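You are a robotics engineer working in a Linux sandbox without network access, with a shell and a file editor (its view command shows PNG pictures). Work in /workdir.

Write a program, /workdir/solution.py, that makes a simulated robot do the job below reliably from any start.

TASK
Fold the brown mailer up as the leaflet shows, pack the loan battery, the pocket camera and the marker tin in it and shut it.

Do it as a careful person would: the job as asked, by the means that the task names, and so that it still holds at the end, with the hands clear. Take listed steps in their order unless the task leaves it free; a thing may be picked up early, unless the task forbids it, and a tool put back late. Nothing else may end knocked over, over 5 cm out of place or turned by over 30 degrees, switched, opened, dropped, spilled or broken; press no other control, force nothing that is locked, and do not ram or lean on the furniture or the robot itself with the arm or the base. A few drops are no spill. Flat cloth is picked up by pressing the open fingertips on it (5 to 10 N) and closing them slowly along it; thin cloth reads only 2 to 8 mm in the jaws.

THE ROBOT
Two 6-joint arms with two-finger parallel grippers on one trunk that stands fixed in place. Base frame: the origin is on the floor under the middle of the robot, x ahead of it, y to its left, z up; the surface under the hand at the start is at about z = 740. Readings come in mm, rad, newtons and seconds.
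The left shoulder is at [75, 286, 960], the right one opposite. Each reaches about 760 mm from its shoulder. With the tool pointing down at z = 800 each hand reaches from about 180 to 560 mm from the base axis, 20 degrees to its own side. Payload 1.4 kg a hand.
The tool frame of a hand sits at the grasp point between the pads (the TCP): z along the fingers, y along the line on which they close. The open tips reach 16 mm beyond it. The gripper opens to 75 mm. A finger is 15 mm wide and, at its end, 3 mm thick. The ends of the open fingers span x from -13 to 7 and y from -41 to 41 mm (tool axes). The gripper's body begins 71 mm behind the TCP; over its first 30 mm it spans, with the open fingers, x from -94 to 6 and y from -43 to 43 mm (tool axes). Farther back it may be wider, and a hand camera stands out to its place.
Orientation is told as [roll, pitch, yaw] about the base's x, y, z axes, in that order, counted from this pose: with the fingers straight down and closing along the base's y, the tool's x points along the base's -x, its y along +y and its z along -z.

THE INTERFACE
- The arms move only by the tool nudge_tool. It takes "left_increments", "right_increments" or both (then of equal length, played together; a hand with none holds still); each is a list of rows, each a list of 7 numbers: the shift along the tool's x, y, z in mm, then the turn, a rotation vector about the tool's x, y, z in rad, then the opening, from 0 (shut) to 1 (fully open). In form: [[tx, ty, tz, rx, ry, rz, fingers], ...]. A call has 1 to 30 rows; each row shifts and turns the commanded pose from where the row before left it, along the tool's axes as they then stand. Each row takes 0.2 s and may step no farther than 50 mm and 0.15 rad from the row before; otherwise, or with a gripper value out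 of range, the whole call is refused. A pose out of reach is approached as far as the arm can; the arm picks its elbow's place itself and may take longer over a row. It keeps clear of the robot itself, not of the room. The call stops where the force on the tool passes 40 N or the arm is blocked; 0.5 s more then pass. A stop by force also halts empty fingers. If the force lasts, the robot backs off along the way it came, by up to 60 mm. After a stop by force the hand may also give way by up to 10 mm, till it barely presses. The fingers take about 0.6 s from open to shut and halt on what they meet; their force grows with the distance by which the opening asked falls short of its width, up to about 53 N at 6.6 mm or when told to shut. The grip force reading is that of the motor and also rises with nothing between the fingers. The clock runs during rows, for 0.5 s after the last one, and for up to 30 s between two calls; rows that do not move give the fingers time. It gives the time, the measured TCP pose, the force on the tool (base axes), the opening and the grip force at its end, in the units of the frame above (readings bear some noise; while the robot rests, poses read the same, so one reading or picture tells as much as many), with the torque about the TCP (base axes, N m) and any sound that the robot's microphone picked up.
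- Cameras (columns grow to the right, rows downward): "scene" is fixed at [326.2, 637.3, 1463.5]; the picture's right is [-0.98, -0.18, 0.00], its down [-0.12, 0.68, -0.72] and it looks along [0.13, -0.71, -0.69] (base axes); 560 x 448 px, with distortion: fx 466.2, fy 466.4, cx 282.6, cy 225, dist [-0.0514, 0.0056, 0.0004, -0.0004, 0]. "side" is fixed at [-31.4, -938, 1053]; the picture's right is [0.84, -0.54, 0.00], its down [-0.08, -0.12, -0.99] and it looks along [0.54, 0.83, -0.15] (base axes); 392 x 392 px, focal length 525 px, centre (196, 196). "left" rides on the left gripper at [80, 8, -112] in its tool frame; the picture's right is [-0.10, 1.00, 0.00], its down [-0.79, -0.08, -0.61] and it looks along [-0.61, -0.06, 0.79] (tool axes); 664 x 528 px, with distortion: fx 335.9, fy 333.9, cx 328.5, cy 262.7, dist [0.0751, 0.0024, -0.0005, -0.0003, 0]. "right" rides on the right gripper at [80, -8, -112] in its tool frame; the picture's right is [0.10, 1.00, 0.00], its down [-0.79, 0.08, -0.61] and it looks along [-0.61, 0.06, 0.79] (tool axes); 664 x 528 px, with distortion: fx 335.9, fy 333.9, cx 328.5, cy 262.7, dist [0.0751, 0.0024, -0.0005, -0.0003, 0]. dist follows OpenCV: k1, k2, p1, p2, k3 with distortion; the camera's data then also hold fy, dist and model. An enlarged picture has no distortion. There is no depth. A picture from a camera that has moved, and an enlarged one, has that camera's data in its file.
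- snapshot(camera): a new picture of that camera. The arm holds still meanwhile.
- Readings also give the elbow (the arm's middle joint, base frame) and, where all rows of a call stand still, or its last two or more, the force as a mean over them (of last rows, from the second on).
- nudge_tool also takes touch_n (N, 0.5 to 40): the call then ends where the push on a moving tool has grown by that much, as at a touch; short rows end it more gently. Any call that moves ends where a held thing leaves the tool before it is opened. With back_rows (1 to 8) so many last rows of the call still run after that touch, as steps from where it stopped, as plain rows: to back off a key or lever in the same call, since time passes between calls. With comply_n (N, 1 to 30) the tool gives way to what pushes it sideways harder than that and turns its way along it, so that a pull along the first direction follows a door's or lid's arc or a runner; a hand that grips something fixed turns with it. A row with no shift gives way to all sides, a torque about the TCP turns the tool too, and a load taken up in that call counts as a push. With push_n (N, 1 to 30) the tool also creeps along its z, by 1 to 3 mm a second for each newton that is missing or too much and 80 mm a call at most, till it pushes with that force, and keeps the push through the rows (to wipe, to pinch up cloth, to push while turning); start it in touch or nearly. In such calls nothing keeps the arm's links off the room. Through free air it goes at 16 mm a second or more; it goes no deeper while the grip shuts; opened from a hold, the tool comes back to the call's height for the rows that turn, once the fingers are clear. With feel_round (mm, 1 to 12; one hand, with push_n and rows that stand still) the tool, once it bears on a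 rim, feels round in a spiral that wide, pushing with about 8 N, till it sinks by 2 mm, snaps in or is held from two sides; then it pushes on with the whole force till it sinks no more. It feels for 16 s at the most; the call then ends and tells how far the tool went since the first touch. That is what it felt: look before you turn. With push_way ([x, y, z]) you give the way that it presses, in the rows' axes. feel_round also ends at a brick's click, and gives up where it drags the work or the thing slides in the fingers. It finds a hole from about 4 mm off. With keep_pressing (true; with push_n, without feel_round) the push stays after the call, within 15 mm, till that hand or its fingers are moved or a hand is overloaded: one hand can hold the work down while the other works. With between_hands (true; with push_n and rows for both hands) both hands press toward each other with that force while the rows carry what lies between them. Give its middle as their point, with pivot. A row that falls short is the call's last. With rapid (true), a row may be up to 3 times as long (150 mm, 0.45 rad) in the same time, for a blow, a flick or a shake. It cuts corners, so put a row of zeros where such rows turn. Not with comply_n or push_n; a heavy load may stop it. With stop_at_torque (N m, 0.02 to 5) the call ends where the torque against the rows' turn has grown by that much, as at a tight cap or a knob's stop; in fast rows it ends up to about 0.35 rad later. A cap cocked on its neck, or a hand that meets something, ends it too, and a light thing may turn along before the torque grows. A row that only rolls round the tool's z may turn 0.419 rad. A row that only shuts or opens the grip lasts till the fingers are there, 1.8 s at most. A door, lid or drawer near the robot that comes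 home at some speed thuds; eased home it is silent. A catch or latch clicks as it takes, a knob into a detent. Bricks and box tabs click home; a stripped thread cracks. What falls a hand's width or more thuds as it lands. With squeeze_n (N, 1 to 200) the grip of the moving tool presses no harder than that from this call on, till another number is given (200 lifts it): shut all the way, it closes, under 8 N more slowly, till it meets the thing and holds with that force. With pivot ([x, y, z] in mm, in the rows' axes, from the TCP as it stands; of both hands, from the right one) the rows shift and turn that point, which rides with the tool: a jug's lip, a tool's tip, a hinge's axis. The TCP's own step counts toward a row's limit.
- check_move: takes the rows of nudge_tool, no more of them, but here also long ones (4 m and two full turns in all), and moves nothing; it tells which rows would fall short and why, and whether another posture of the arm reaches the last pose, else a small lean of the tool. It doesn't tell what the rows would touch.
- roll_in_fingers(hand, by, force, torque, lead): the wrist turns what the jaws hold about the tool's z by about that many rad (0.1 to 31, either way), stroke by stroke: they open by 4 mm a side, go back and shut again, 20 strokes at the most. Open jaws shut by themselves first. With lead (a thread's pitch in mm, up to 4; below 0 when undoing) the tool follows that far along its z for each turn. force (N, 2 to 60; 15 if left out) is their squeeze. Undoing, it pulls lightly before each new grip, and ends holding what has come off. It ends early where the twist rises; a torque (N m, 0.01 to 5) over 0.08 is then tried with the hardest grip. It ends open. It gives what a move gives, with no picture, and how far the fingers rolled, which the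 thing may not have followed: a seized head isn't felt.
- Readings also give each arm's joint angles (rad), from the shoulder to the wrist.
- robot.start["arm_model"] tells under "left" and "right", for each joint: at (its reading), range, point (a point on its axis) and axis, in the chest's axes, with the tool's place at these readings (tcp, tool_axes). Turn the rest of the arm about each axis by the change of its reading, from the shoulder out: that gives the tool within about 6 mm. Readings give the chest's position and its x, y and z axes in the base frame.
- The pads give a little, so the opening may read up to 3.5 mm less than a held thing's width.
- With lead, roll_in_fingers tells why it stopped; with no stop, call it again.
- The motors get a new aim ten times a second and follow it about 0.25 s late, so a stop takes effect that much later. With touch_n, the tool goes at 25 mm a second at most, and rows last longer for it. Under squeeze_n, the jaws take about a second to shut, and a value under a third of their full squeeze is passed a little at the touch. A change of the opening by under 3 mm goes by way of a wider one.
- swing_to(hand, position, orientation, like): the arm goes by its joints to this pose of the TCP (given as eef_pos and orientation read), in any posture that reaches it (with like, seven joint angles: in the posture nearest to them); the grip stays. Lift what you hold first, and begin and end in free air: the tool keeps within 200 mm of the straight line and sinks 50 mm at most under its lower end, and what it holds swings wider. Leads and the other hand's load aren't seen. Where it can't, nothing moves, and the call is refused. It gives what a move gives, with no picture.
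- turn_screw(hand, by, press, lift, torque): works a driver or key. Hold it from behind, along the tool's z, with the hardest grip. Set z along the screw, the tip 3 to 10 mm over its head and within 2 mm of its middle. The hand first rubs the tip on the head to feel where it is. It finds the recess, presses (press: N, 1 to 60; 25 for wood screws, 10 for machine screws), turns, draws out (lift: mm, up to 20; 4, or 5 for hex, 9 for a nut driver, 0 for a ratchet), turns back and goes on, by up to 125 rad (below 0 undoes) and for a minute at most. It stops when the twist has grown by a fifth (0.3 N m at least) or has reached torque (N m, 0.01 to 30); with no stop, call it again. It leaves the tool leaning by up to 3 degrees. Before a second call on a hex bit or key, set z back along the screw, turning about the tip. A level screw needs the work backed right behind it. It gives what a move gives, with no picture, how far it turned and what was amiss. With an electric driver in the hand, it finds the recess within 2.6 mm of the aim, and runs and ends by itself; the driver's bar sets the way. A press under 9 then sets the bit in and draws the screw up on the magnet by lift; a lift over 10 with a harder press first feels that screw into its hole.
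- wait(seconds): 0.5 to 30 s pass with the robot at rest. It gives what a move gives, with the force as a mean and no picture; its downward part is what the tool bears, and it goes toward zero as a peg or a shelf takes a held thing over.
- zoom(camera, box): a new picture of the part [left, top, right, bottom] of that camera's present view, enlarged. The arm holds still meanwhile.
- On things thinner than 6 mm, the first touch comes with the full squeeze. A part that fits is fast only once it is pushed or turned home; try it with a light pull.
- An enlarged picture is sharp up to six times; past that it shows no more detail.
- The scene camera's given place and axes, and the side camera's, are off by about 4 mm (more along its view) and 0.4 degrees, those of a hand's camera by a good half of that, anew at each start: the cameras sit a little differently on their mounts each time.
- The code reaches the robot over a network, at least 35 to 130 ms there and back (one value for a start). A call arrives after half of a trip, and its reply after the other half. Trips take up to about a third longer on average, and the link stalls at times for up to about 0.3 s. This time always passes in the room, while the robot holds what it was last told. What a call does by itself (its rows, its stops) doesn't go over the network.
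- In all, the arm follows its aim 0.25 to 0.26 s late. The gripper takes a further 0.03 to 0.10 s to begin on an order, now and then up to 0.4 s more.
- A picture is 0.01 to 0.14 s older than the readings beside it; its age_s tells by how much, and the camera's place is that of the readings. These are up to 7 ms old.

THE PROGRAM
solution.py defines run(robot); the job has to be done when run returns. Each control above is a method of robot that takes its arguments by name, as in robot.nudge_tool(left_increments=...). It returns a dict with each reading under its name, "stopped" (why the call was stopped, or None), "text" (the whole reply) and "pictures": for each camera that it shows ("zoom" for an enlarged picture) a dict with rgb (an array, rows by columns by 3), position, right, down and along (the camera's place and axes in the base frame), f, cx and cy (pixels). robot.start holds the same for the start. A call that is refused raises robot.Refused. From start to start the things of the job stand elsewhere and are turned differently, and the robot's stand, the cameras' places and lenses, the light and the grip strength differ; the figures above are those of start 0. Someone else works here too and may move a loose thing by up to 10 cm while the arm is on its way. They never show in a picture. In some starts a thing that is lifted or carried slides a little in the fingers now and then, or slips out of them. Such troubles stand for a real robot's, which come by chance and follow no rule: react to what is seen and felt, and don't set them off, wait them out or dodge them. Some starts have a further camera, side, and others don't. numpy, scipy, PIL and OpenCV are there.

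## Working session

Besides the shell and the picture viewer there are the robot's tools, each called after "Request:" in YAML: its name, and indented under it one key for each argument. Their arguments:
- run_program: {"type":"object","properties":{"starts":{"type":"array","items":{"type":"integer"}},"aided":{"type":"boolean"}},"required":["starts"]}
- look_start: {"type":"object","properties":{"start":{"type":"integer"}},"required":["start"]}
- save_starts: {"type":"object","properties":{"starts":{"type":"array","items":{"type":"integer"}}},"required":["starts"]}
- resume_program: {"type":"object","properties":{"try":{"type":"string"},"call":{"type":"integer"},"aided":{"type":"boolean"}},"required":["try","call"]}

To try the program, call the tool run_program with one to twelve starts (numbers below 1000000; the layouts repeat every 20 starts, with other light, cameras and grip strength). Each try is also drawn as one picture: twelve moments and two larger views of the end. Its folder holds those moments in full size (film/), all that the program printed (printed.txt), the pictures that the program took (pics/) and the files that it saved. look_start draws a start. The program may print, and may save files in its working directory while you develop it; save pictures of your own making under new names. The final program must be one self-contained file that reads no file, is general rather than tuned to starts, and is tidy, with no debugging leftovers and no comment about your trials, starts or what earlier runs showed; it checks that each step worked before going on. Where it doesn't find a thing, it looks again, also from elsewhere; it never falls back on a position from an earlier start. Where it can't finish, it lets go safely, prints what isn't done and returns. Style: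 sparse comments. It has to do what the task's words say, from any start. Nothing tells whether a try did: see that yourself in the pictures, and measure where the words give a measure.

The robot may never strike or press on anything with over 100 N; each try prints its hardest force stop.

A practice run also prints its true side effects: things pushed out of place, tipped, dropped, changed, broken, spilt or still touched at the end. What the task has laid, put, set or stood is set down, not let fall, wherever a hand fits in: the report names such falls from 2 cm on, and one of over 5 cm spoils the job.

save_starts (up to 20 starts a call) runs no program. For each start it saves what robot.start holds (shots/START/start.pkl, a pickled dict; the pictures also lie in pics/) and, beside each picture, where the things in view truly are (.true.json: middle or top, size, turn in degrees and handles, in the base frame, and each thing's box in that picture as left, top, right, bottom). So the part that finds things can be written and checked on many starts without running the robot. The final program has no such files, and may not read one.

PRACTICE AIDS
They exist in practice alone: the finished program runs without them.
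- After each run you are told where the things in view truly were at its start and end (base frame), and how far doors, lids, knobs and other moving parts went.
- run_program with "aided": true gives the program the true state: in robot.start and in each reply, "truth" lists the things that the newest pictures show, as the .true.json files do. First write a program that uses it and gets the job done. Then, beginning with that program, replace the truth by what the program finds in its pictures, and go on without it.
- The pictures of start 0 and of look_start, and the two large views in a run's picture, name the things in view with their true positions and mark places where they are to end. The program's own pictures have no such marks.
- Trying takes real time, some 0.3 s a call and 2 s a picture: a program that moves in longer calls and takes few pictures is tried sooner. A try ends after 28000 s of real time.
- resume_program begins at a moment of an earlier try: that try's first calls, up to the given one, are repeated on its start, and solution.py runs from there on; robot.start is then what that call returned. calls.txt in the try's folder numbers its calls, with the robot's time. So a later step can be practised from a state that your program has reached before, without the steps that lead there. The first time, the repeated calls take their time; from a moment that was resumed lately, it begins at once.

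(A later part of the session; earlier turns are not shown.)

```bash
cd /workdir/dev; cat i_fold.py j_shut.py k_job.py
```

```text
# ---------------------------------------------------------------- folding

LID_ATTITUDE = (78, 76, -90)
FRONT_ATTITUDE = (45, 38, 45)
EAR_KEYS = {'front': ((-18, 70, 42, -30), (60, 70, 52, -80), (110, 75, 57, -90), (148, 80, 60, -90)),
            'back': ((-18, 95, 48, -90), (45, 75, 50, -90), (100, 58, 57, -90), (148, 50, 58, -90))}
ROLL_FROM_RAISED = ((35, 15, 55), (50, 25, 48), (65, 32, 42), (80, 40, 35), (90, 50, 25), (90, 60, 10))
ROLL_FROM_FLAT = ((25, 0, 62), (37, 0, 56), (50, 0, 50), (65, 2, 43), (80, 5, 36), (90, 15, 30), (90, 30, 25), (90, 45, 18),
                  (90, 60, 10))


def rolled(angles, s):
    return angles['top' + MARK[s]] + angles['inner' + MARK[s]]


def hold_flap(bench, s):
    bench.hold(s, (135, 0), (55, 42, -45), 45)


def catch_flap(bench, s, v, force):
    """Pushes on a side flap's edge and carries it up by friction, till the crease of the wall top gives."""
    def at(angle, radius):
        out, up = way(angle)
        return bench.tip(s, (95.7 + radius * out, v, radius * up), (0, 0, 0))

    def press(angle, along, lift=0.0):
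        out, up = way(angle)
        return bench.push(s, -along * out - lift * up, 0, lift * out - along * up)
    bench.bring(s, at(0, 115), 0.0, 12)
    bench.go(s, -2 * UP, (at(0, 108.5), press(0, force, -2)), step=12)
    bench.go(s, *[(at(a, r), press(a, f, 0.3)) for a, r, f in ((5, 107, force), (15, 105, force), (22, 103, 2.6), (30, 99, 2.3), (40, 93, 2))],
             step=4)
    bench.go(s, (at(25, 112), FREE), at(25, 135), step=10)
    bench.angles['top' + MARK[s]] = 15


def lift_flap(bench, s, *holder):
    tries = itertools.cycle(((22, 3.0), (5, 3.6), (30, 2.6), (-12, 4.0)))

    def act():
        bench.hold(-s, *holder)
        catch_flap(bench, s, *next(tries))
    bench.ensure('lift a side flap', lambda a: rolled(a, s) > 12, act, {'top' + MARK[s]: (0, 50)}, 12)


def pinch_flap(bench, s):
    """Takes hold of a raised side flap; returns the hand's pose."""
    T = bench.tip(s, (174, 0, 27), (90, 45, -90))
    bench.bring(s, T @ pose(p=[0, 0, -35]), 0.8, 10)
    bench.go(s, T, step=12)
    bench.pinch(s, 50)
    return T


def prop_up(bench, s):
    """One hand tilts the blank about its front edge, so that the other can slip its fingers under the lid."""
    pinch = pinch_flap(bench, s)

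    def tilted(angle, lift=0.0):
        return shifted(about(apply(bench.place, [0, -103, 0]), bench.place[:3, 0] * np.radians(angle)) @ pinch, lift * UP)
    bench.bring(-s, bench.tip(-s, (150, 150, 32), LID_ATTITUDE), 0.0, 25, 60)
    bench.go(s, tilted(22, 10), step=6, turn=0.04)
    show(bench, 'lifted')
    bench.go(-s, bench.tip(-s, (55, 155, 32), LID_ATTITUDE), step=12)
    bench.go(s, tilted(9), step=6, turn=0.04)
    bench.go(s, 0.7, tilted(9) @ pose(p=[0, 0, -45]), step=12)
    show(bench, 'propped')


def under_lid(bench, s, crease, angle, force=0.0):
    """The pose and push with which the fingers turn the lid, and all up to the crease, about that crease."""
    if crease == 'front':
        return bench.behind(s, 'lid', {crease: angle}, (55, 155), LID_ATTITUDE, force, 'front')
    T, push = bench.behind(s, 'lid', {crease: angle}, (55, np.interp(angle, (60, 110), (158, 136))), LID_ATTITUDE, force)
    return shifted(T, max(0, TABLE + 32 - apply(T, TIP)[2]) * UP), push


def bend_by_lid(bench, s, crease, start, most, end, force, seconds):
    bench.go(s, *[under_lid(bench, s, crease, a, force) for a in range(start, most + 1, 4)], step=13)
    show(bench, crease + ' over')
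    bench.rig.wait(seconds)
    bench.go(s, *[under_lid(bench, s, crease, a) for a in np.linspace(most - 8, end, 10)], step=16)


def start_creases(bench, s):
    """Gives the front and the back crease a first bend, so that the walls stand off the table."""
    lift_flap(bench, -s, (10, 22), (85, 50, -90))
    prop_up(bench, -s)
    if bench.angles['front'] < 15:
        bench.hold(-s, (-10, -71), (55, 34, 30))
        bend_by_lid(bench, s, 'front', 18, 80, 15, 0.5, 5)
        bench.angles['front'] = 33
    bench.hold(-s, (-10, 30), (80, 25, -45), 50)
    bend_by_lid(bench, s, 'back', 35, 75, 25, 0.5, 2)
    bench.angles.update({'back': 35, 'wing' + MARK[s]: 19})
    bench.shift(s, 100, 0, 0)
    bench.shift(-s, 0, -15, 40)


def raise_back(bench, s):
    hold_flap(bench, -s)
    start = int(bench.angles['back'])
    first = under_lid(bench, s, 'back', max(18, start - 12))[0]
    bench.bring(s, shifted(first, bench.push(s, 100, 0, 0)), 0.0, 20, 60)
    bench.go(s, first)
    bend_by_lid(bench, s, 'back', start, 160, 72, 0.9, 25)
    bench.angles['back'] = 88
    bench.shift(s, 120, 0, 0)


def swing(bench, s, panel, spot, keys, force=0.0, step=8):
    """Follows a panel round its crease with the shut fingers. Keys are (angle, heading, lean, twist)."""
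    keys = np.array(keys, float)
    ways = np.vstack([np.linspace(a, b, int(np.ceil(abs(b - a).max() / 8)) + 1)[1:] for a, b in zip(keys, keys[1:])])
    bench.go(s, *[bench.behind(s, panel, {**bench.angles, panel: angle}, spot, attitude, force) for angle, *attitude in ways], step=step)


def raise_front(bench, s, u=-55):
    """Takes the front wall up by its edge, then over by its face."""
    hold_flap(bench, -s)
    start = min(bench.angles['front'], 62)
    points = apply(inv(bench.place) @ bench.tip(s, (u, 0, 0), FRONT_ATTITUDE), FINGERS)
    rise = min(17.0, 51.7 * way(start)[1] - 6)
    ahead = points[abs(points[:, 2] - rise) < 2, 1].max()

    def at(angle, radius, press=0.0, lift=0.0):
        out, up = way(angle)
        return (bench.tip(s, (u, -51 - radius * out - ahead, radius * up - rise), FRONT_ATTITUDE),
                bench.push(s, 0, press * out + lift * up, lift * out - press * up))
    bench.bring(s, at(start - 2, 68)[0], 0.0, 20)
    bench.go(s, at(start, 51.7, 1.2, 0.2), *[at(a, 51.7, 0.8, 1.2) for a in np.arange(start + 8, 71, 8)], step=6)
    swing(bench, s, 'front', (u, -103 + rise), ((70, *FRONT_ATTITUDE), (160, *FRONT_ATTITUDE)), 1.6)
    show(bench, 'front over')
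    bench.rig.wait(25)
    swing(bench, s, 'front', (u, -92), ((160, *FRONT_ATTITUDE), (70, *FRONT_ATTITUDE)), 0, 14)
    bench.angles['front'] = 88


def bend_wing(bench, s, goal):
    """Pinches a wing and turns it to an angle, from where it springs part of the way back."""
    name, lid = 'wing' + MARK[s], panel_frames(bench.angles)['lid']
    start = bench.angles[name]

    def at(angle, radius=13):
        out, up = way(angle)
        return bench.tip(s, apply(lid, [87.4 + radius * out, 150, CARD / 2 + radius * up]), (90 - angle, 66, 0), (-2, 0, 15.6))
    bench.bring(s, at(start, 58), 0.7, 10)
    bench.go(s, at(start), step=15)
    bench.pinch(s)
    bench.go(s, *[at(a) for a in np.linspace(start, goal, 8)])
    end = bench.angles[name] = start + 0.6 * (goal - start)
    bench.go(s, at(end), 0.25, at(end, 62))


def fold_ear(bench, s, wall):
    hold_flap(bench, -s)
    panel, keys = wall + ' ear' + MARK[s], EAR_KEYS[wall]
    spot = (127, 66 if wall == 'back' else -66)
    first = bench.behind(s, panel, {**bench.angles, panel: keys[0][0]}, spot, keys[0][1:])[0]
    bench.bring(s, shifted(first, bench.push(s, 45, 0, 8)), 0.0, 20, 70)
    bench.go(s, first, step=12)
    swing(bench, s, panel, spot, keys, 0.4)
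    show(bench, panel + ' over')
    bench.rig.wait(8)
    swing(bench, s, panel, spot, (keys[3], keys[2], (80, *keys[2][1:])))
    bench.angles[panel] = 85
    bench.shift(s, 55, 0, 25)


def square_wall(bench, s, wall):
    """Pushes the front or the back wall upright."""
    hold_flap(bench, -s)
    panel, spot, attitude = ('front', (55, -92), FRONT_ATTITUDE) if wall == 'front' else ('lid', (55, 125), LID_ATTITUDE)
    first = bench.behind(s, panel, {wall: min(66, bench.angles[wall] - 12)}, spot, attitude)[0]
    aside = shifted(first, bench.push(s, 120, 0, 0) if wall == 'back' else 45 * UP)
    bench.bring(s, aside, 0.0, 0, 90)
    bench.go(s, first)
    bench.go(s, *[bench.behind(s, panel, {wall: a}, spot, attitude, f) for a, f in ((80, 0.4), (88, 1.0), (94, 1.6))], step=4)
    show(bench, wall + ' pushed')
    bench.rig.wait(4)
    bench.go(s, (first, FREE), aside, step=15)
    bench.angles[wall] = 86


def on_side(outer, turned, radius, off=0.0):
    """A point at some distance along the inner wall and off its outer face, and that face's normal."""
    F = panel_frames({'outer+': outer, 'top+': min(turned, 90), 'inner+': max(turned - 90, 0)})['inner+']
    return apply(F, [152.6 + radius, -8, CARD / 2 - off]), -F[:3, 2]


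def astride(outward):
    return 0, 35, 0, outward


BASE_HOLD = ((42, -3), (60, 35, 5))


def raise_side(bench, s):
    """Pinches the inner wall and pulls the outer wall up by it."""
    def at(outer, turned):
        return bench.tip(s, on_side(outer, turned, 32)[0], astride(90 - outer - turned))
    if bench.angles['outer' + MARK[s]] < 10:
        lift_flap(bench, s, *BASE_HOLD)
    bench.hold(-s, *BASE_HOLD)
    start = max(0, bench.angles['outer' + MARK[s]] - 5)
    bench.bring(s, at(start, 45 - start * 0.4) @ pose(p=[0, 0, -35]), 0.7, 10)
    bench.go(s, at(start, 45 - start * 0.4), step=12)
    bench.pinch(s)
    bench.go(s, *[at(a, 45 - a * 0.4) for a in np.linspace(start, 90, 10)], step=8)
    show(bench, 'raised')
    bench.go(s, at(70, 15), at(55, 20), step=10)
    bench.go(s, 0.5, at(55, 20) @ pose(p=[0, 0, -45]))
    bench.angles['outer' + MARK[s]] = 40


def rolling(bench, s, outer, turned, outward, spare=None, force=1.2):
    point, normal = on_side(outer, turned, 36, 1.5 if spare else 3.5)
    width = 0 if spare is None else max(0, (96.5 + spare - point[0]) / way(outward)[0])
    return (bench.tip(s, point, astride(outward), (0, width / 2 + 1.2, 15.6)), width / 75,
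            bench.push(s, *(-force * normal - [0.4, 0, 0])))


def roll_side(bench, s, keys):
    """The leading finger rolls the inner wall over, the other comes down outside; the jaws shut and draw the tab home."""
    rig, hand = bench.rig, HAND[s]
    bench.go(s, *[rolling(bench, s, *k) for k in keys], step=7)
    show(bench, 'over')
    bench.go(s, rolling(bench, s, 90, 62, 8, 16), step=7)
    bench.go(s, *[rolling(bench, s, 90, *k, 1.8) for k in ((75, 8, 16), (90, 8, 15), (105, 7, 14), (120, 6, 12), (133, 5, 9),
                                                           (146, 3, 6), (158, 2, 4))], step=6)
    show(bench, 'down', hand)
    shut, clicks = bench.tip(s, (93.5, -5, 19), astride(0)), rig.clicks
    rig.play({hand: rig.line(hand, (shut, 0.12, FREE), step=3) + [(shut, 0.0, FREE)] * 8}, squeeze_n=50)
    for pull in (0, 6, 10):
        if rig.width(hand) > 8:
            rig.play({hand: [(shut, 0.0, pull * UP)] * 8})
    show(bench, 'shut %.1f %s' % (rig.width(hand), bench.reached(s)), hand)
    rig.play({hand: [(shut, 0.0, -f * UP) for f in (0, 0, 0, 4, 8, 11, 14, 16, 18, 18)]}, squeeze_n=8)
    show(bench, 'drawn %.1f %s' % (rig.width(hand), bench.reached(s)), hand)
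    bench.go(s, (bench.tip(s, (93.5, -5, bench.reached(s)[2]), astride(0)), FREE), 0.25)
    bench.shift(s, 0, -12, 60)
    home = rig.clicks > clicks
    bench.angles.update({'outer' + MARK[s]: 90 if home else 75, 'top' + MARK[s]: 90, 'inner' + MARK[s]: 90 if home else 20})


def clamp(bench, s, v=-18, height=32, lean=46, press=8):
    """Holds the box by a finished side wall."""
    if bench.holds.get(s) != height:
        bench.bring(s, bench.tip(s, (93.5, v, height), (0, lean, 0)), 0.35, 72 - height)
        bench.rig.grasp(HAND[s], 25)
        bench.go(s, -press * UP)
        bench.holds[s] = height


def unclamp(bench, s):
    if s in bench.holds:
        bench.go(s, FREE, 0.3)
        bench.shift(s, 0, -12, 60)


def roll_raised_side(bench, s):
    bench.bring(s, shifted(rolling(bench, s, *ROLL_FROM_RAISED[0])[0], bench.push(s, 25, 0, -3)), 0.0, 25, 60)
    roll_side(bench, s, ROLL_FROM_RAISED)


def first_side(bench, s):
    outer = 'outer' + MARK[s]
    bench.ensure('raise the first side wall', lambda a: a[outer] > 28, lambda: raise_side(bench, s), side_ranges(s, 70, 60))
    bench.hold(-s, *BASE_HOLD)
    roll_raised_side(bench, s)


def second_side(bench, s):
    """The other hand tilts the box by its finished wall, so that the fingers get under the flat flap."""
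    clamp(bench, -s, -5, 16, 35, 16)
    if bench.angles['outer' + MARK[s]] > 35:
        return roll_raised_side(bench, s)
    flat, first = bench.rig[HAND[-s]].target, rolling(bench, s, 16, 0, 66)[0]
    bench.bring(s, shifted(first, bench.push(s, 50, 0, 0)), 0.0, 20, 80)
    bench.go(-s, FREE, about(apply(bench.place, [-96.5 * s, 0, 0]), -s * bench.place[:3, 1] * np.radians(13)) @ flat, turn=0.04)
    show(bench, 'tilted')
    bench.go(s, first, step=12)
    bench.go(-s, flat, -16 * UP, turn=0.04)
    show(bench, 'under')
    roll_side(bench, s, ROLL_FROM_FLAT)


def side_ranges(s, outer, turned):
    return {'outer' + MARK[s]: (0, outer), 'top' + MARK[s]: (0, turned)}


def fold_back(bench, s):
    wing = 'wing' + MARK[s]
    bench.ensure('start the front and back creases', lambda a: a['front'] > 14 and a['back'] > 22, lambda: start_creases(bench, s),
                 {'front': (0, 60), 'back': (0, 70), wing: (0, 50), 'top' + MARK[-s]: (0, 50)})
    bench.ensure('raise the back wall', lambda a: a['back'] > 78, lambda: raise_back(bench, s), {'back': (20, 110), wing: (0, 50)})


def straighten_wing(bench, s):
    wing = 'wing' + MARK[s]
    bench.ensure('straighten the wing', lambda a: a[wing] < 9, lambda: bend_wing(bench, s, -14), {wing: (-25, 50)}, 2, False)


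def fold_front_and_ears(bench, s):
    bench.ensure('raise the front wall', lambda a: a['front'] > 78, lambda: raise_front(bench, s), {'front': (0, 115)})
    for side in (s, -s):
        for wall in ('front', 'back'):
            ear = wall + ' ear' + MARK[side]
            bench.ensure(f'fold the {HAND[side]} {wall} ear', lambda a: a[ear] > 70, lambda: fold_ear(bench, side, wall),
                         {wall: (65, 105), ear: (0, 120)})
        if side == s:
            hold_flap(bench, s)
            bench.shift(-s, 40, 0, 50)
    for wall in ('front', 'back'):
        bench.ensure(f'square the {wall} wall', lambda a: a[wall] > 85, lambda: square_wall(bench, -s, wall), {wall: (65, 105)}, 2, False)
    bench.shift(s, 15, -15, 70)
    bench.inspect()


def fold_sides(bench, s):
    for side, act in ((-s, first_side), (s, second_side)):
        bench.ensure(f'lock the {HAND[side]} side wall', lambda a: rolled(a, side) > 165 and a['outer' + MARK[side]] > 82,
                     lambda: act(bench, side), side_ranges(side, 95, 180), 4)
        names = [name + MARK[side] for name in ('outer', 'top', 'inner', 'front ear', 'back ear')]
        bench.angles.update(dict.fromkeys(names, 90.0))
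        bench.locked += names
        if side == -s:
            bench.shift(s, 25, -8, 50)
            bench.shift(s, 65, -4, 30)
    unclamp(bench, -s)


# ---------------------------------------------------------------- shutting

def fold_tuck(bench, s):
    """Pinches the tuck flap by its corner and turns it forward."""
    def at(angle):
        F = bench.place @ panel_frames({**bench.angles, 'lid': bench.angles['lid'] - 0.12 * (angle - start), 'tuck': angle})['tuck']
        R = F[:3, :3] @ tool_axes([-s * 0.94, -0.34, 0], [0, -1, 0])
        return pose(R, apply(F, [s * 62, 220, CARD / 2]) - R @ TIP)
    start = bench.angles['tuck']
    clamp(bench, -s)
    bench.bring(s, at(start) @ pose(p=[0, 0, -45]), 0.7, 0)
    bench.go(s, at(start), step=15)
    bench.pinch(s)
    bench.go(s, *[at(a) for a in np.linspace(start, 90, 10)])
    show(bench, 'tuck over')
    bench.rig.wait(8)
    bench.go(s, *[at(a) for a in range(90, 49, -10)])
    bench.go(s, 0.2, at(50) @ pose(p=[0, 0, -60]))
    bench.angles['tuck'] = 48


def fold_wing(bench, s):
    """The leading finger takes the wing round, the other passes behind the lid, and the jaws press the fold."""
    rig, hand, name = bench.rig, HAND[s], 'wing' + MARK[s]
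    clamp(bench, -s)
    bench.ensure('start a wing', lambda a: a[name] > 22, lambda: bend_wing(bench, s, 70), {name: (-20, 70)})
    lid = panel_frames(bench.angles)['lid']

    def at(angle, radius, off, force=0.0, open_to=None):
        out, up = way(angle)
        point = apply(lid, [87.4 + radius * out + off * up, 143, radius * up - off * out])
        width = 0 if open_to is None else radius * up - off * out + open_to
        return (bench.tip(s, point, (90, 66, 0), (-2, width / 2 + 1.2, 15.6)), width / 75,
                bench.push(s, *(force * lid[:3, :3] @ [-up, 0, out])))
    bench.bring(s, shifted(at(0, 65, 6)[0], bench.push(s, 0, -15, 0)), 0.0, 0, 90)
    bench.go(s, at(0, 60, 8), at(5, 33, 6), step=15)
    bench.go(s, *[at(a, 30, 2, 0.9) for a in (25, 40, 55)], step=7)
    bench.go(s, *[at(a, 29, 2, 1.3, 14) for a in (70, 85, 100, 115, 130)], step=6)
    shut = bench.tip(s, apply(lid, [62, 143, 4]), (90, 66, 0), (-2, 0, 15.6))
    rig.play({hand: rig.line(hand, at(140, 30, 2, 1.0, 9), (shut, 0.1, FREE), step=4) + [(shut, 0.0, FREE)] * 5}, squeeze_n=12)
    show(bench, 'wing shut %.1f' % rig.width(hand))
    bench.go(s, at(130, 30, 2, 0, 10), at(105, 36, 3, 0, 10), at(80, 40, 6, 0, 10), step=8)
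    bench.shift(s, 45, 0, 15)
    bench.angles[name] = 94


def on_tuck(bench, s, lid, tuck, force, drag=0.0):
    angles = {**bench.angles, 'back': 90, 'lid': lid, 'tuck': tuck}
    T, push = bench.behind(s, 'tuck', angles, (12, 229), (45, np.interp(lid + tuck, (60, 170), (20, 56)), 45), force)
    return T, push + drag * (bench.place @ panel_frames(angles)['tuck'])[:3, 1]


def on_lid(bench, s, lid, force, drag=0.0):
    angles = {**bench.angles, 'back': 91, 'lid': lid}
    attitude = (np.interp(lid, (10, 50), (103, 88)), np.interp(lid, (10, 20, 80), (63, 60, 45)), -90)
    T, push = bench.behind(s, 'lid', angles, (10, 186), attitude, force)
    return T, push + drag * (bench.place @ panel_frames(angles)['lid'])[:3, 1]


def shut_lid(bench, s):
    """One hand steers the tuck flap in behind the front wall while the other lowers the lid."""
    rig = bench.rig
    bench.bring(s, on_tuck(bench, s, -4, 35, 0)[0], 0.0, 20, 225)
    bench.go(s, *[on_tuck(bench, s, *k) for k in ((-4, 50, 0.6), (0, 65, 1.6), (6, 76, 2), (14, 82, 2.2), (22, 86, 2.3), (18, 98, 2.6),
                                                  (13, 110, 2.9), (10, 121, 3.1, 0.4), (8, 130, 3.2, 0.7))], step=5)
    bench.angles.update(lid=8, tuck=130)
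    show(bench, 'tuck over')
    bench.bring(-s, shifted(on_lid(bench, -s, 8, 0)[0], bench.push(-s, 0, 22, 3)), 0.0, 25, 180)
    bench.go(-s, on_lid(bench, -s, 8, 0), on_lid(bench, -s, 8, 1), step=8)
    for keys in (((11, 125), (14, 120), (18, 116), (22, 114), (26, 113), (30, 112)), ((34, 112), (38, 112), (42, 112), (46, 112), (50, 112), (55, 111)),
                 ((60, 110), (64, 110), (68, 109), (71, 108), (74, 106))):
        rig.play({HAND[s]: rig.line(HAND[s], *[on_tuck(bench, s, a, t, np.interp(t, (110, 130), (1.8, 3))) for a, t in keys], step=20),
                  HAND[-s]: rig.line(HAND[-s], *[on_lid(bench, -s, a, 1.4, 0.3) for a, _ in keys], step=20)})
        bench.angles.update(lid=keys[-1][0], tuck=keys[-1][1])
        show(bench, 'lid %d' % keys[-1][0])
    bench.shift(s, 20, -30, 25)
    bench.go(-s, *[on_lid(bench, -s, a, f) for a, f in ((80, 2), (86, 3), (90, 6), (91, 8))], step=3)
    bench.angles.update(lid=90, tuck=90)
    show(bench, 'pressed')
    rig.wait(28)
    bench.shift(-s, 0, 0, 40)


def shut(bench, s):
    for side in (s, -s):
        name = 'wing' + MARK[side]
        bench.ensure(f'fold the {HAND[side]} wing', lambda a: a[name] > 88, lambda: fold_wing(bench, side), {name: (0, 125)})
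        if side == s:
            unclamp(bench, -s)
            bench.inspect()
    bench.ensure('fold the tuck flap', lambda a: a['tuck'] > 35, lambda: fold_tuck(bench, -s), {'lid': (-15, 20), 'tuck': (0, 80)})
    unclamp(bench, s)
    bench.inspect()
    bench.ensure('shut the lid', lambda a: a['back'] + a['lid'] > 174, lambda: shut_lid(bench, -s), {'lid': (0, 95), 'tuck': (30, 120)}, 1)


# ---------------------------------------------------------------- the job

SLOTS = {'battery': (-1, 50.5, 3), 'camera': (1, 52.5, 4), 'tin': (1, 2, 8)}


def slide_to(bench, goal, zones):
    """Clears the way and drags the mailer to the goal; it turns where it has room to."""
    for _ in range(7):
        distance, angle = gap(bench.place, goal)
        if distance < 9 and angle < 0.05:
            return
        stop = goal
        if angle > 0.7:
            middle = apply(goal, BLANK_MIDDLE)
            stop = shifted(goal, [min(0, bench.table.edge + 165 - middle[0]), 0, 0])
        swept = [(on_the_way(bench.place, stop, t), 1, BLANK_ZONES) for t in np.linspace(0, 1, 13)]
        clear_zones(bench, swept, zones)
        try:
            drag(bench, stop, bench.table.edge)
        except Mishap as mishap:
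            print('While trying to slide the mailer:', mishap)
            bench.let_go()
        bench.inspect()
    if gap(bench.place, goal)[0] > 25 or gap(bench.place, goal)[1] > 0.15:
        raise Unfinished('could not slide the mailer into place')


def realign(bench):
    """Brings the mailer back to where it is worked on: by a finished wall or a raised flap, or flat under the fingertips."""
    distance, angle = gap(bench.place, bench.home)
    walls = [s for s in HAND if 'outer' + MARK[s] in bench.locked]
    flaps = [s for s in HAND if 12 < rolled(bench.angles, s) < 45 and bench.angles['outer' + MARK[s]] < 10]
    if distance < 20 and angle < 0.12 or not (walls or flaps or bench.angles['back'] < 45):
        return
    note('realign', round(distance), round(angle * 57))
    bench.let_go()
    if not walls and not flaps:
        return slide_to(bench, bench.home, [])
    s = min(walls or flaps, key=lambda s: distance_to(HAND[s], apply(bench.place, [150 * s, 0, 0])))
    bench.watch(-s)
    if walls:
        clamp(bench, s, press=0)
    else:
        pinch_flap(bench, s)
    held = inv(bench.place) @ bench.rig[HAND[s]].target
    bench.go(s, *[blend(bench.place, bench.home, t) @ held for t in (0.25, 0.5, 0.75, 1)], step=8, turn=0.04)
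    bench.place = bench.home
    bench.let_go()
    bench.inspect()


def packed(bench, name):
    u, v, _ = np.abs(apply(inv(bench.place) @ bench.things[name], footprint(name))).max(0)
    return u < 92 and v < 54


def pack(bench, name):
    """Sets a thing down in its slot, with the hand leaning away from the lid and from the nearer side wall."""
    locate(bench, name)
    if not grasps(bench, name, bench.things[name], True):
        move_aside(bench, name, [(bench.place, 1, ((-170, 170, -90, 110),))])
        locate(bench, name)
    if not grasps(bench, name, bench.things[name], True):
        raise Mishap('it cannot be grasped')
    _, s, turn, lean = grasps(bench, name, bench.things[name], True)[0]
    side, u, v = SLOTS[name]
    v -= 9 * way(turn)[0] * (name == 'camera')
    place = bench.place @ planar(side * u, v, np.radians(90 - turn), CARD)
    carry(bench, name, (s, turn, lean), place, True, -4 * side * (u > 20))
    bench.shift(s, 15, -25, 25)


def pack_all(bench):
    for name in THINGS:
        for _ in range(4):
            bench.inspect()
            try:
                pack(bench, name)
                show(bench, 'packed ' + name)
                break
            except Mishap as mishap:
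                print('While trying to pack the ' + name + ':', mishap)
                bench.let_go()
            for s in HAND:
                go_round(bench, s)
        else:
            raise Unfinished('could not pack the ' + name)
    bench.inspect()


def set_up(bench):
    """Finds the mat and the things; returns the side that leads in folding, and where to fold the back and the rest."""
    rig = bench.rig
    views = [rig.look('scene')]
    for hand in HANDS:
        views += [view for x in (380, 600) for *_, view in take_views(rig, hand, vec(x, 240 * SIDE[hand], TABLE), ((340, 0, 0),))]
    table = bench.table = Table(views, bench.place)
    for name in THINGS:
        fits = [(fit, view) for view in views[1:] for fit in [find_thing(view, name, table.edge)] if fit is not None]
        if fits:
            bench.things[name] = max(fits, key=lambda x: x[0][1] - gap(x[0][0], x[1].place)[0] / 1500)[0][0]
    for name in THINGS:
        if name not in bench.things:
            locate(bench, name)
    y = np.clip(table.middle / 4, -15, 25)
    first, second = (planar(x, y, -np.pi / 2) for x in (np.clip(405, table.edge + 100, table.edge + 150), max(405, table.edge + 72)))
    return 1 if table.middle < -30 else -1, first, second if gap(first, second)[0] > 15 else first


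def prepare(bench):
    s, first, second = set_up(bench)
    note('table', bench.table.edge, bench.table.right, bench.table.left, s, first[:2, 3])
    slide_to(bench, first, [(first, s, BACK_ZONES), (second, s, SIDE_ZONES)])
    clear_zones(bench, [(bench.place, s, BACK_ZONES)], [(second, s, SIDE_ZONES)])
    clear_zones(bench, [(bench.place, s, BACK_ZONES), (bench.place, s, SIDE_ZONES)][:1 + (first is second)])
    bench.place = resurvey(bench.rig, bench.place)
    bench.home = first
    anchor(bench)
    bench.inspect()
    return s, second


def fold_and_pack(bench, s, second):
    fold_back(bench, s)
    bench.home = second
    clear_zones(bench, [(second, s, SIDE_ZONES)])
    straighten_wing(bench, s)
    fold_front_and_ears(bench, s)
    fold_sides(bench, s)
    pack_all(bench)
    shut(bench, s)
```

```bash
cd /workdir; ls runs/058_start0 runs/058_start0/pics | head -80; cat dev/devtools.py dev/x11.py dev/mont.py; sed -n 160,175p runs/058_start0/calls.txt | cut -c1-260
```

```text
runs/058_start0:
calls.pk
calls.txt
ck_119.pkl
ck_131.pkl
ck_143.pkl
ck_154.pkl
ck_180.pkl
ck_202.pkl
ck_77.pkl
ck_88.pkl
film
film.png
log.pk
notes.txt
pics
printed.txt
solution.py
tracks.pk
views.pk

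runs/058_start0/pics:
000_left.json
000_left.png
000_right.json
000_right.png
000_scene.json
000_scene.png
000_side.json
000_side.png
002_scene.json
002_scene.png
004_left.json
004_left.png
008_right.json
008_right.png
012_left.json
012_left.png
014_left.json
014_left.png
017_left.json
017_left.png
019_left.json
019_left.png
022_left.json
022_left.png
024_left.json
024_left.png
028_right.json
028_right.png
031_right.json
031_right.png
033_right.json
033_right.png
036_right.json
036_right.png
038_right.json
038_right.png
041_right.json
041_right.png
043_zoom.json
043_zoom.png
044_scene.json
044_scene.png
046_left.json
046_left.png
049_left.json
049_left.png
053_right.json
053_right.png
057_right.json
057_right.png
059_zoom.json
059_zoom.png
062_right.json
062_right.png
066_right.json
066_right.png
069_right.json
069_right.png
import pickle, time, os, copy, glob
np.set_printoptions(precision=1,suppress=True,linewidth=200)
DRY=False; SHOW=True; HELP=True
_print=print
def print(*a,**k):
    if '/runs/' not in os.getcwd(): return _print(*a,**k)
    with open('notes.txt','a') as o: _print(*a,file=o)
    if str(a[0]).startswith(('END','FAILED')): _print(*a)
class Spy:
    """dev wrapper: counts calls, logs pictures and replies"""
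    def __init__(s,robot,n=0):
        s.r=robot; s.start=robot.start; s.Refused=robot.Refused; s.n=n; s.tag=''; s.truth={}; s.note(robot.start); s.k=0; s.t=0
    def note(s,r):
        for t in r.get('truth') or []: s.truth[t['name']]=dict(t,n=s.n)
    def __getattr__(s,k):
        def f(**a):
            r=getattr(s.r,k)(**a); s.n+=1; s.note(r); s.t=r.get('time',s.t)
            with open('calls.pk','ab') as o: pickle.dump((s.n,k,a,{x:y for x,y in r.items() if x not in('pictures','truth')}),o)
            for c,p in r.get('pictures',{}).items():
                p=dict(p,rgb=cv2.imencode('.jpg',p['rgb'],[cv2.IMWRITE_JPEG_QUALITY,97,cv2.IMWRITE_JPEG_SAMPLING_FACTOR,cv2.IMWRITE_JPEG_SAMPLING_FACTOR_444])[1])
                with open('log.pk','ab') as o: pickle.dump(dict(cam=a.get('camera',c),pic=p,tag=f'{s.n} {s.tag}',truth=r.get('truth'),n=s.n),o)
                s.k+=1
            if r.get('heard'): print('   HEARD',s.n,r['heard'])
            for l in r.get('text','').split('\n'):
                if 'out of reach' in l: print('   SHORT',s.n,l[:200])
            return r
        return f
SPY=[None]
def note(*a):
    if not DRY: print('  ',SPY[0].n if SPY[0] else '',*a)
_look=Rig.look
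def look(self,*a):
    v=_look(self,*a); v.n=self.robot.n; v.camera=a[0]
    with open('views.pk','ab') as o: pickle.dump((v.n,v.place,self.gains[a[0]]),o)
    return v
Rig.look=look
def freeze(o):
    if type(o).__name__ in ('Arm','Table'): return ('@',type(o).__name__,freeze(o.__dict__))
    if type(o).__name__ in ('Rig','Spy'): return ('@@',)
    if isinstance(o,dict): return {k:freeze(v) for k,v in o.items() if k!='pictures'}
    if isinstance(o,(list,tuple)): return type(o)(freeze(v) for v in o)
    return o
def thaw(o,rig):
    if isinstance(o,tuple) and len(o) and isinstance(o[0],str) and o[0]=='@':
        c=globals()[o[1]]; x=c.__new__(c); x.__dict__.update(thaw(o[2],rig)); return x
    if isinstance(o,tuple) and len(o) and isinstance(o[0],str) and o[0]=='@@': return rig
    if isinstance(o,dict): return {k:thaw(v,rig) for k,v in o.items()}
    if isinstance(o,(list,tuple)): return type(o)(thaw(v,rig) for v in o)
    return o
def rundir(r):
    r=str(r).split('s'); return sorted(glob.glob(f'/workdir/runs/{int(r[0]):03d}_start'+(r[1] if r[1:] else '*')))[0]
def save(b,name=''):
    if DRY: return
    rig=b.rig; pickle.dump((rig.robot.n,freeze(rig.__dict__),freeze({k:v for k,v in b.__dict__.items() if k!='rig'}),rig.robot.truth),open(f'ck_{rig.robot.n}.pkl','wb'))
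    if name: print('CK',name,rig.robot.n,'t',rig.reply['time'])
def resume(robot,run,call):
    n,d,more,*truth=pickle.load(open(f'{rundir(run)}/ck_{call}.pkl','rb')); rig=Rig.__new__(Rig); rig.__dict__.update(thaw(d,rig)); rig.robot=SPY[0]=Spy(robot,n)
    if truth: rig.robot.truth=truth[0]
    b=Bench(rig,None); b.__dict__.update(thaw(more,rig)); return b
TN={'base':'','front':'front wall','back':'back wall','lid':'lid','tuck':'tuck flap'}
for _m,_s in(('+','right'),('-','left')):
    for _a,_b in (('front ear','front ear'),('back ear','back ear'),('outer','outer wall'),('top','wall top'),('inner','inner wall'),('wing','lid wing')): TN[_a+_m]=_s+' '+_b
TITEM={'battery':'loan battery','camera':'pocket camera','tin':'marker tin'}
def tangles(spy,age=10**6):
    return {k:spy.truth['brown mailer '+n]['now'] for k,n in TN.items() if n and 'brown mailer '+n in spy.truth and spy.truth['brown mailer '+n]['n']>=spy.n-age}
def tplace(spy,name='brown mailer'):
    t=spy.truth[name]; return planar(*t['centre'][:2],np.radians(t['yaw']))
def short(k): return k.replace('front ear','fe').replace('back ear','be').replace('outer','o').replace('inner','i').replace('top','t').replace('wing','w').replace('front','F').replace('back','B')
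LAST={}
def changed(a):
    s=' '.join(f'{short(k)}={v:.0f}' for k,v in a.items() if abs(v-LAST.get(k,0))>1.5)
    LAST.update({k:v for k,v in a.items() if abs(v-LAST.get(k,0))>1.5}); return s
def show(b,tag,cam='scene'):
    if DRY or not SHOW: return
    rig=b.rig; spy=rig.robot; spy.tag=str(tag)
    if cam=='scene': rig.look('scene',apply(b.place,[0,30,40]),230)
    else: rig.look(cam)
    spy.tag=''; t=spy.truth.get('brown mailer'); pos=''
    if t and t['n']==spy.n and hasattr(b,'off'):
        d=difference(inv(b.place)@b.off@tplace(spy)); pos=f"| {d[0]:.0f},{d[1]:.0f},{np.degrees(d[5]):.0f} tilt {t['tilt']}"
    print(f"   {spy.n} {tag}: ",changed(tangles(spy,0)),pos)
_track=track
def track(views,place,angles,ranges,locked):
    spy=SPY[0]; t0=time.process_time(); p,a,e=_track(views,place,angles,ranges,locked); b=BENCH[0]
    with open('tracks.pk','ab') as o: pickle.dump(dict(ns=[v.n for v in views],place=place,angles=angles,ranges=ranges,locked=list(locked),off=getattr(b,'off',None),truth=dict(spy.truth)),o)
    if 'brown mailer' not in spy.truth or not hasattr(b,'off'):
        print(f'  {spy.n} SEE',changed(a),np.r_[p[:2,3],np.degrees(yaw_of(p))]); return p,a,e
    T=b.off@tplace(spy); d=difference(inv(T)@p); ta=tangles(spy,len(views)); m=difference(inv(place)@T)
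    def merged(x): return {k:(v+x.get('inner'+k[3:],0) if k[:3]=='top' else v) for k,v in x.items() if k[:5]!='inner' and k not in locked}
    err={k:merged(a)[k]-v for k,v in merged({k:v for k,v in tangles(spy).items()}).items() if k in ta}
    bad=np.hypot(*d[:2])>4 or abs(d[5])>.035 or any(abs(x)>7 for x in err.values())
    print(f'  {spy.n} SEE',changed(ta),f'| moved {m[0]:.0f},{m[1]:.0f},{np.degrees(m[5]):.0f} | err {d[0]:.1f},{d[1]:.1f},{np.degrees(d[5]):.1f}',' '.join(f'{short(k)}:{x:+.0f}' for k,x in err.items() if abs(x)>2.5),f'{time.process_time()-t0:.1f}s t={spy.t:.0f}','TRACKBAD' if bad else '')
    if bad and HELP: return T,{**a,**{k:v for k,v in ta.items() if k not in locked}},e
    return p,a,e
BENCH=[None]
_init=Bench.__init__
def init(self,*a): _init(self,*a); BENCH[0]=self
Bench.__init__=init
_inspect=Bench.inspect
def inspect(self,*a,**k):
    if DRY:
        for s in HAND:
            if s not in self.holds: self.watch(s)
        return
    _inspect(self,*a,**k); save(self)
Bench.inspect=inspect
def anchor(b):
    if 'brown mailer' in SPY[0].truth: b.off=b.place@inv(tplace(SPY[0])); note('off',difference(b.off)*[1,1,1,57,57,57])
def fresh(robot):
    SPY[0]=Spy(robot); return SPY[0]

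def tthing(name):
    spy=SPY[0]; b=BENCH[0]
    if TITEM[name] not in spy.truth: return None
    T=tplace(spy,TITEM[name])@(planar(0,0,-np.pi/2,0)@pose(p=[-9,0,0]) if name=='camera' else np.eye(4))
    return getattr(b,'off',np.eye(4))@T
_find=find_thing
def find_thing(view,name,edge):
    f=_find(view,name,edge); T=tthing(name); spy=SPY[0]
    if T is None:
        if f is not None: print('  ',view.n,'FOUND',name,f[0][:2,3],round(f[1],2))
        return f
    uv=view.project(T[:3,3]); inview=(uv>25).all() and (uv<np.array(view.rgb.shape[1::-1])-25).all()
    if f is None:
        if inview: print('  ',view.n,'MISSED',name,view.camera,uv)
    else:
        d=difference(inv(T)@f[0]); a=np.degrees(d[5]); a={'tin':0,'battery':(a+90)%180-90,'camera':a}[name]
        print('  ',view.n,'FOUND',name,view.camera,d[:2],round(a),round(f[1],2),'ITEMBAD' if np.hypot(*d[:2])>6 or abs(a)>8 else '')
    return f
def guarded(f):
    import traceback
    try: f()
    except (Unfinished,Mishap) as e: print('FAILED',str(e)[:80],'<'.join(x.name for x in traceback.extract_tb(e.__traceback__)[::-1][:5]))
    print('END t',SPY[0].t,'calls',SPY[0].n,'cpu',round(time.process_time()))
def run(robot):
    def job():
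        spy=fresh(robot); rig=Rig(spy); b=Bench(rig,survey(rig)); anchor(b)
        s,second=prepare(b); b.lead,b.second=s,second; save(b,'prepared'); show(b,'prepared')
        fold_and_pack(b,s,second)
    guarded(job)
"""python3 mont.py RUN[,RUN..] 'calls or tag' cols width"""
import sys,pickle,cv2,glob,numpy as np
def mont(ims,cols,w,path='/workdir/pics/m.png',labels=None):
    out=[]
    for i,im in enumerate(ims):
        h=int(w*.8); s=min(w/im.shape[1],h/im.shape[0]); r=cv2.resize(im,None,fx=s,fy=s,interpolation=cv2.INTER_AREA if s<1 else cv2.INTER_CUBIC)
        o=np.zeros((h,w,3),'u1'); o[:r.shape[0],:r.shape[1]]=r[:h,:w]
        cv2.putText(o,str(labels[i] if labels else i),(4,16),0,.5,(255,0,0),2); out.append(o)
    while len(out)%cols: out.append(np.zeros_like(out[0]))
    cv2.imwrite(path,np.vstack([np.hstack(out[i:i+cols]) for i in range(0,len(out),cols)])[:,:,::-1])
def stream(p):
    out=[]
    with open(p,'rb') as f:
        while True:
            try: out.append(pickle.load(f))
            except EOFError: return out
def rundirs(r):
    r=str(r).split('s'); return sorted(glob.glob(f'/workdir/runs/{int(r[0]):03d}_start'+(r[1] if r[1:] else '*')),key=lambda d:int(d.split('start')[1]))
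def logs(r): return stream(rundirs(r)[0]+'/log.pk')
if __name__=='__main__':
    ims=[]; lab=[]; args=sys.argv[1:]; opt=[]
    while args[-1].isdigit(): opt.insert(0,int(args.pop()))
    for a in args:
        rs,q=a.split(':')
        rs=[d.split('/')[-1].replace('_start','s') for x in rs.split(',') for d in rundirs(x)]
        for r in rs:
            for l in logs(r):
                if (q[0].isdigit() and any(int(x.split('-')[0])<=l['n']<=int(x.split('-')[-1]) for x in q.split(','))) or (not q[0].isdigit() and q in l['tag']):
                    ims.append(cv2.imdecode(l['pic']['rgb'],1)); lab.append(f"{r}:{l['tag']}")
    cols=opt[0] if opt else 4
    mont(ims,cols,(opt[1] if len(opt)>1 else 1400)//cols,labels=lab); print(len(ims))
160 267.4 s nudge_tool
161 268.6 s nudge_tool
162 271.1 s nudge_tool
163 271.2 s zoom
164 273.4 s nudge_tool
165 275.2 s nudge_tool
166 277.8 s nudge_tool
167 277.9 s zoom
168 282.5 s nudge_tool
169 284.2 s nudge_tool
170 286.4 s nudge_tool
171 288.6 s nudge_tool
172 289.6 s nudge_tool
173 290.6 s nudge_tool
174 292.2 s nudge_tool
175 293.6 s nudge_tool
```

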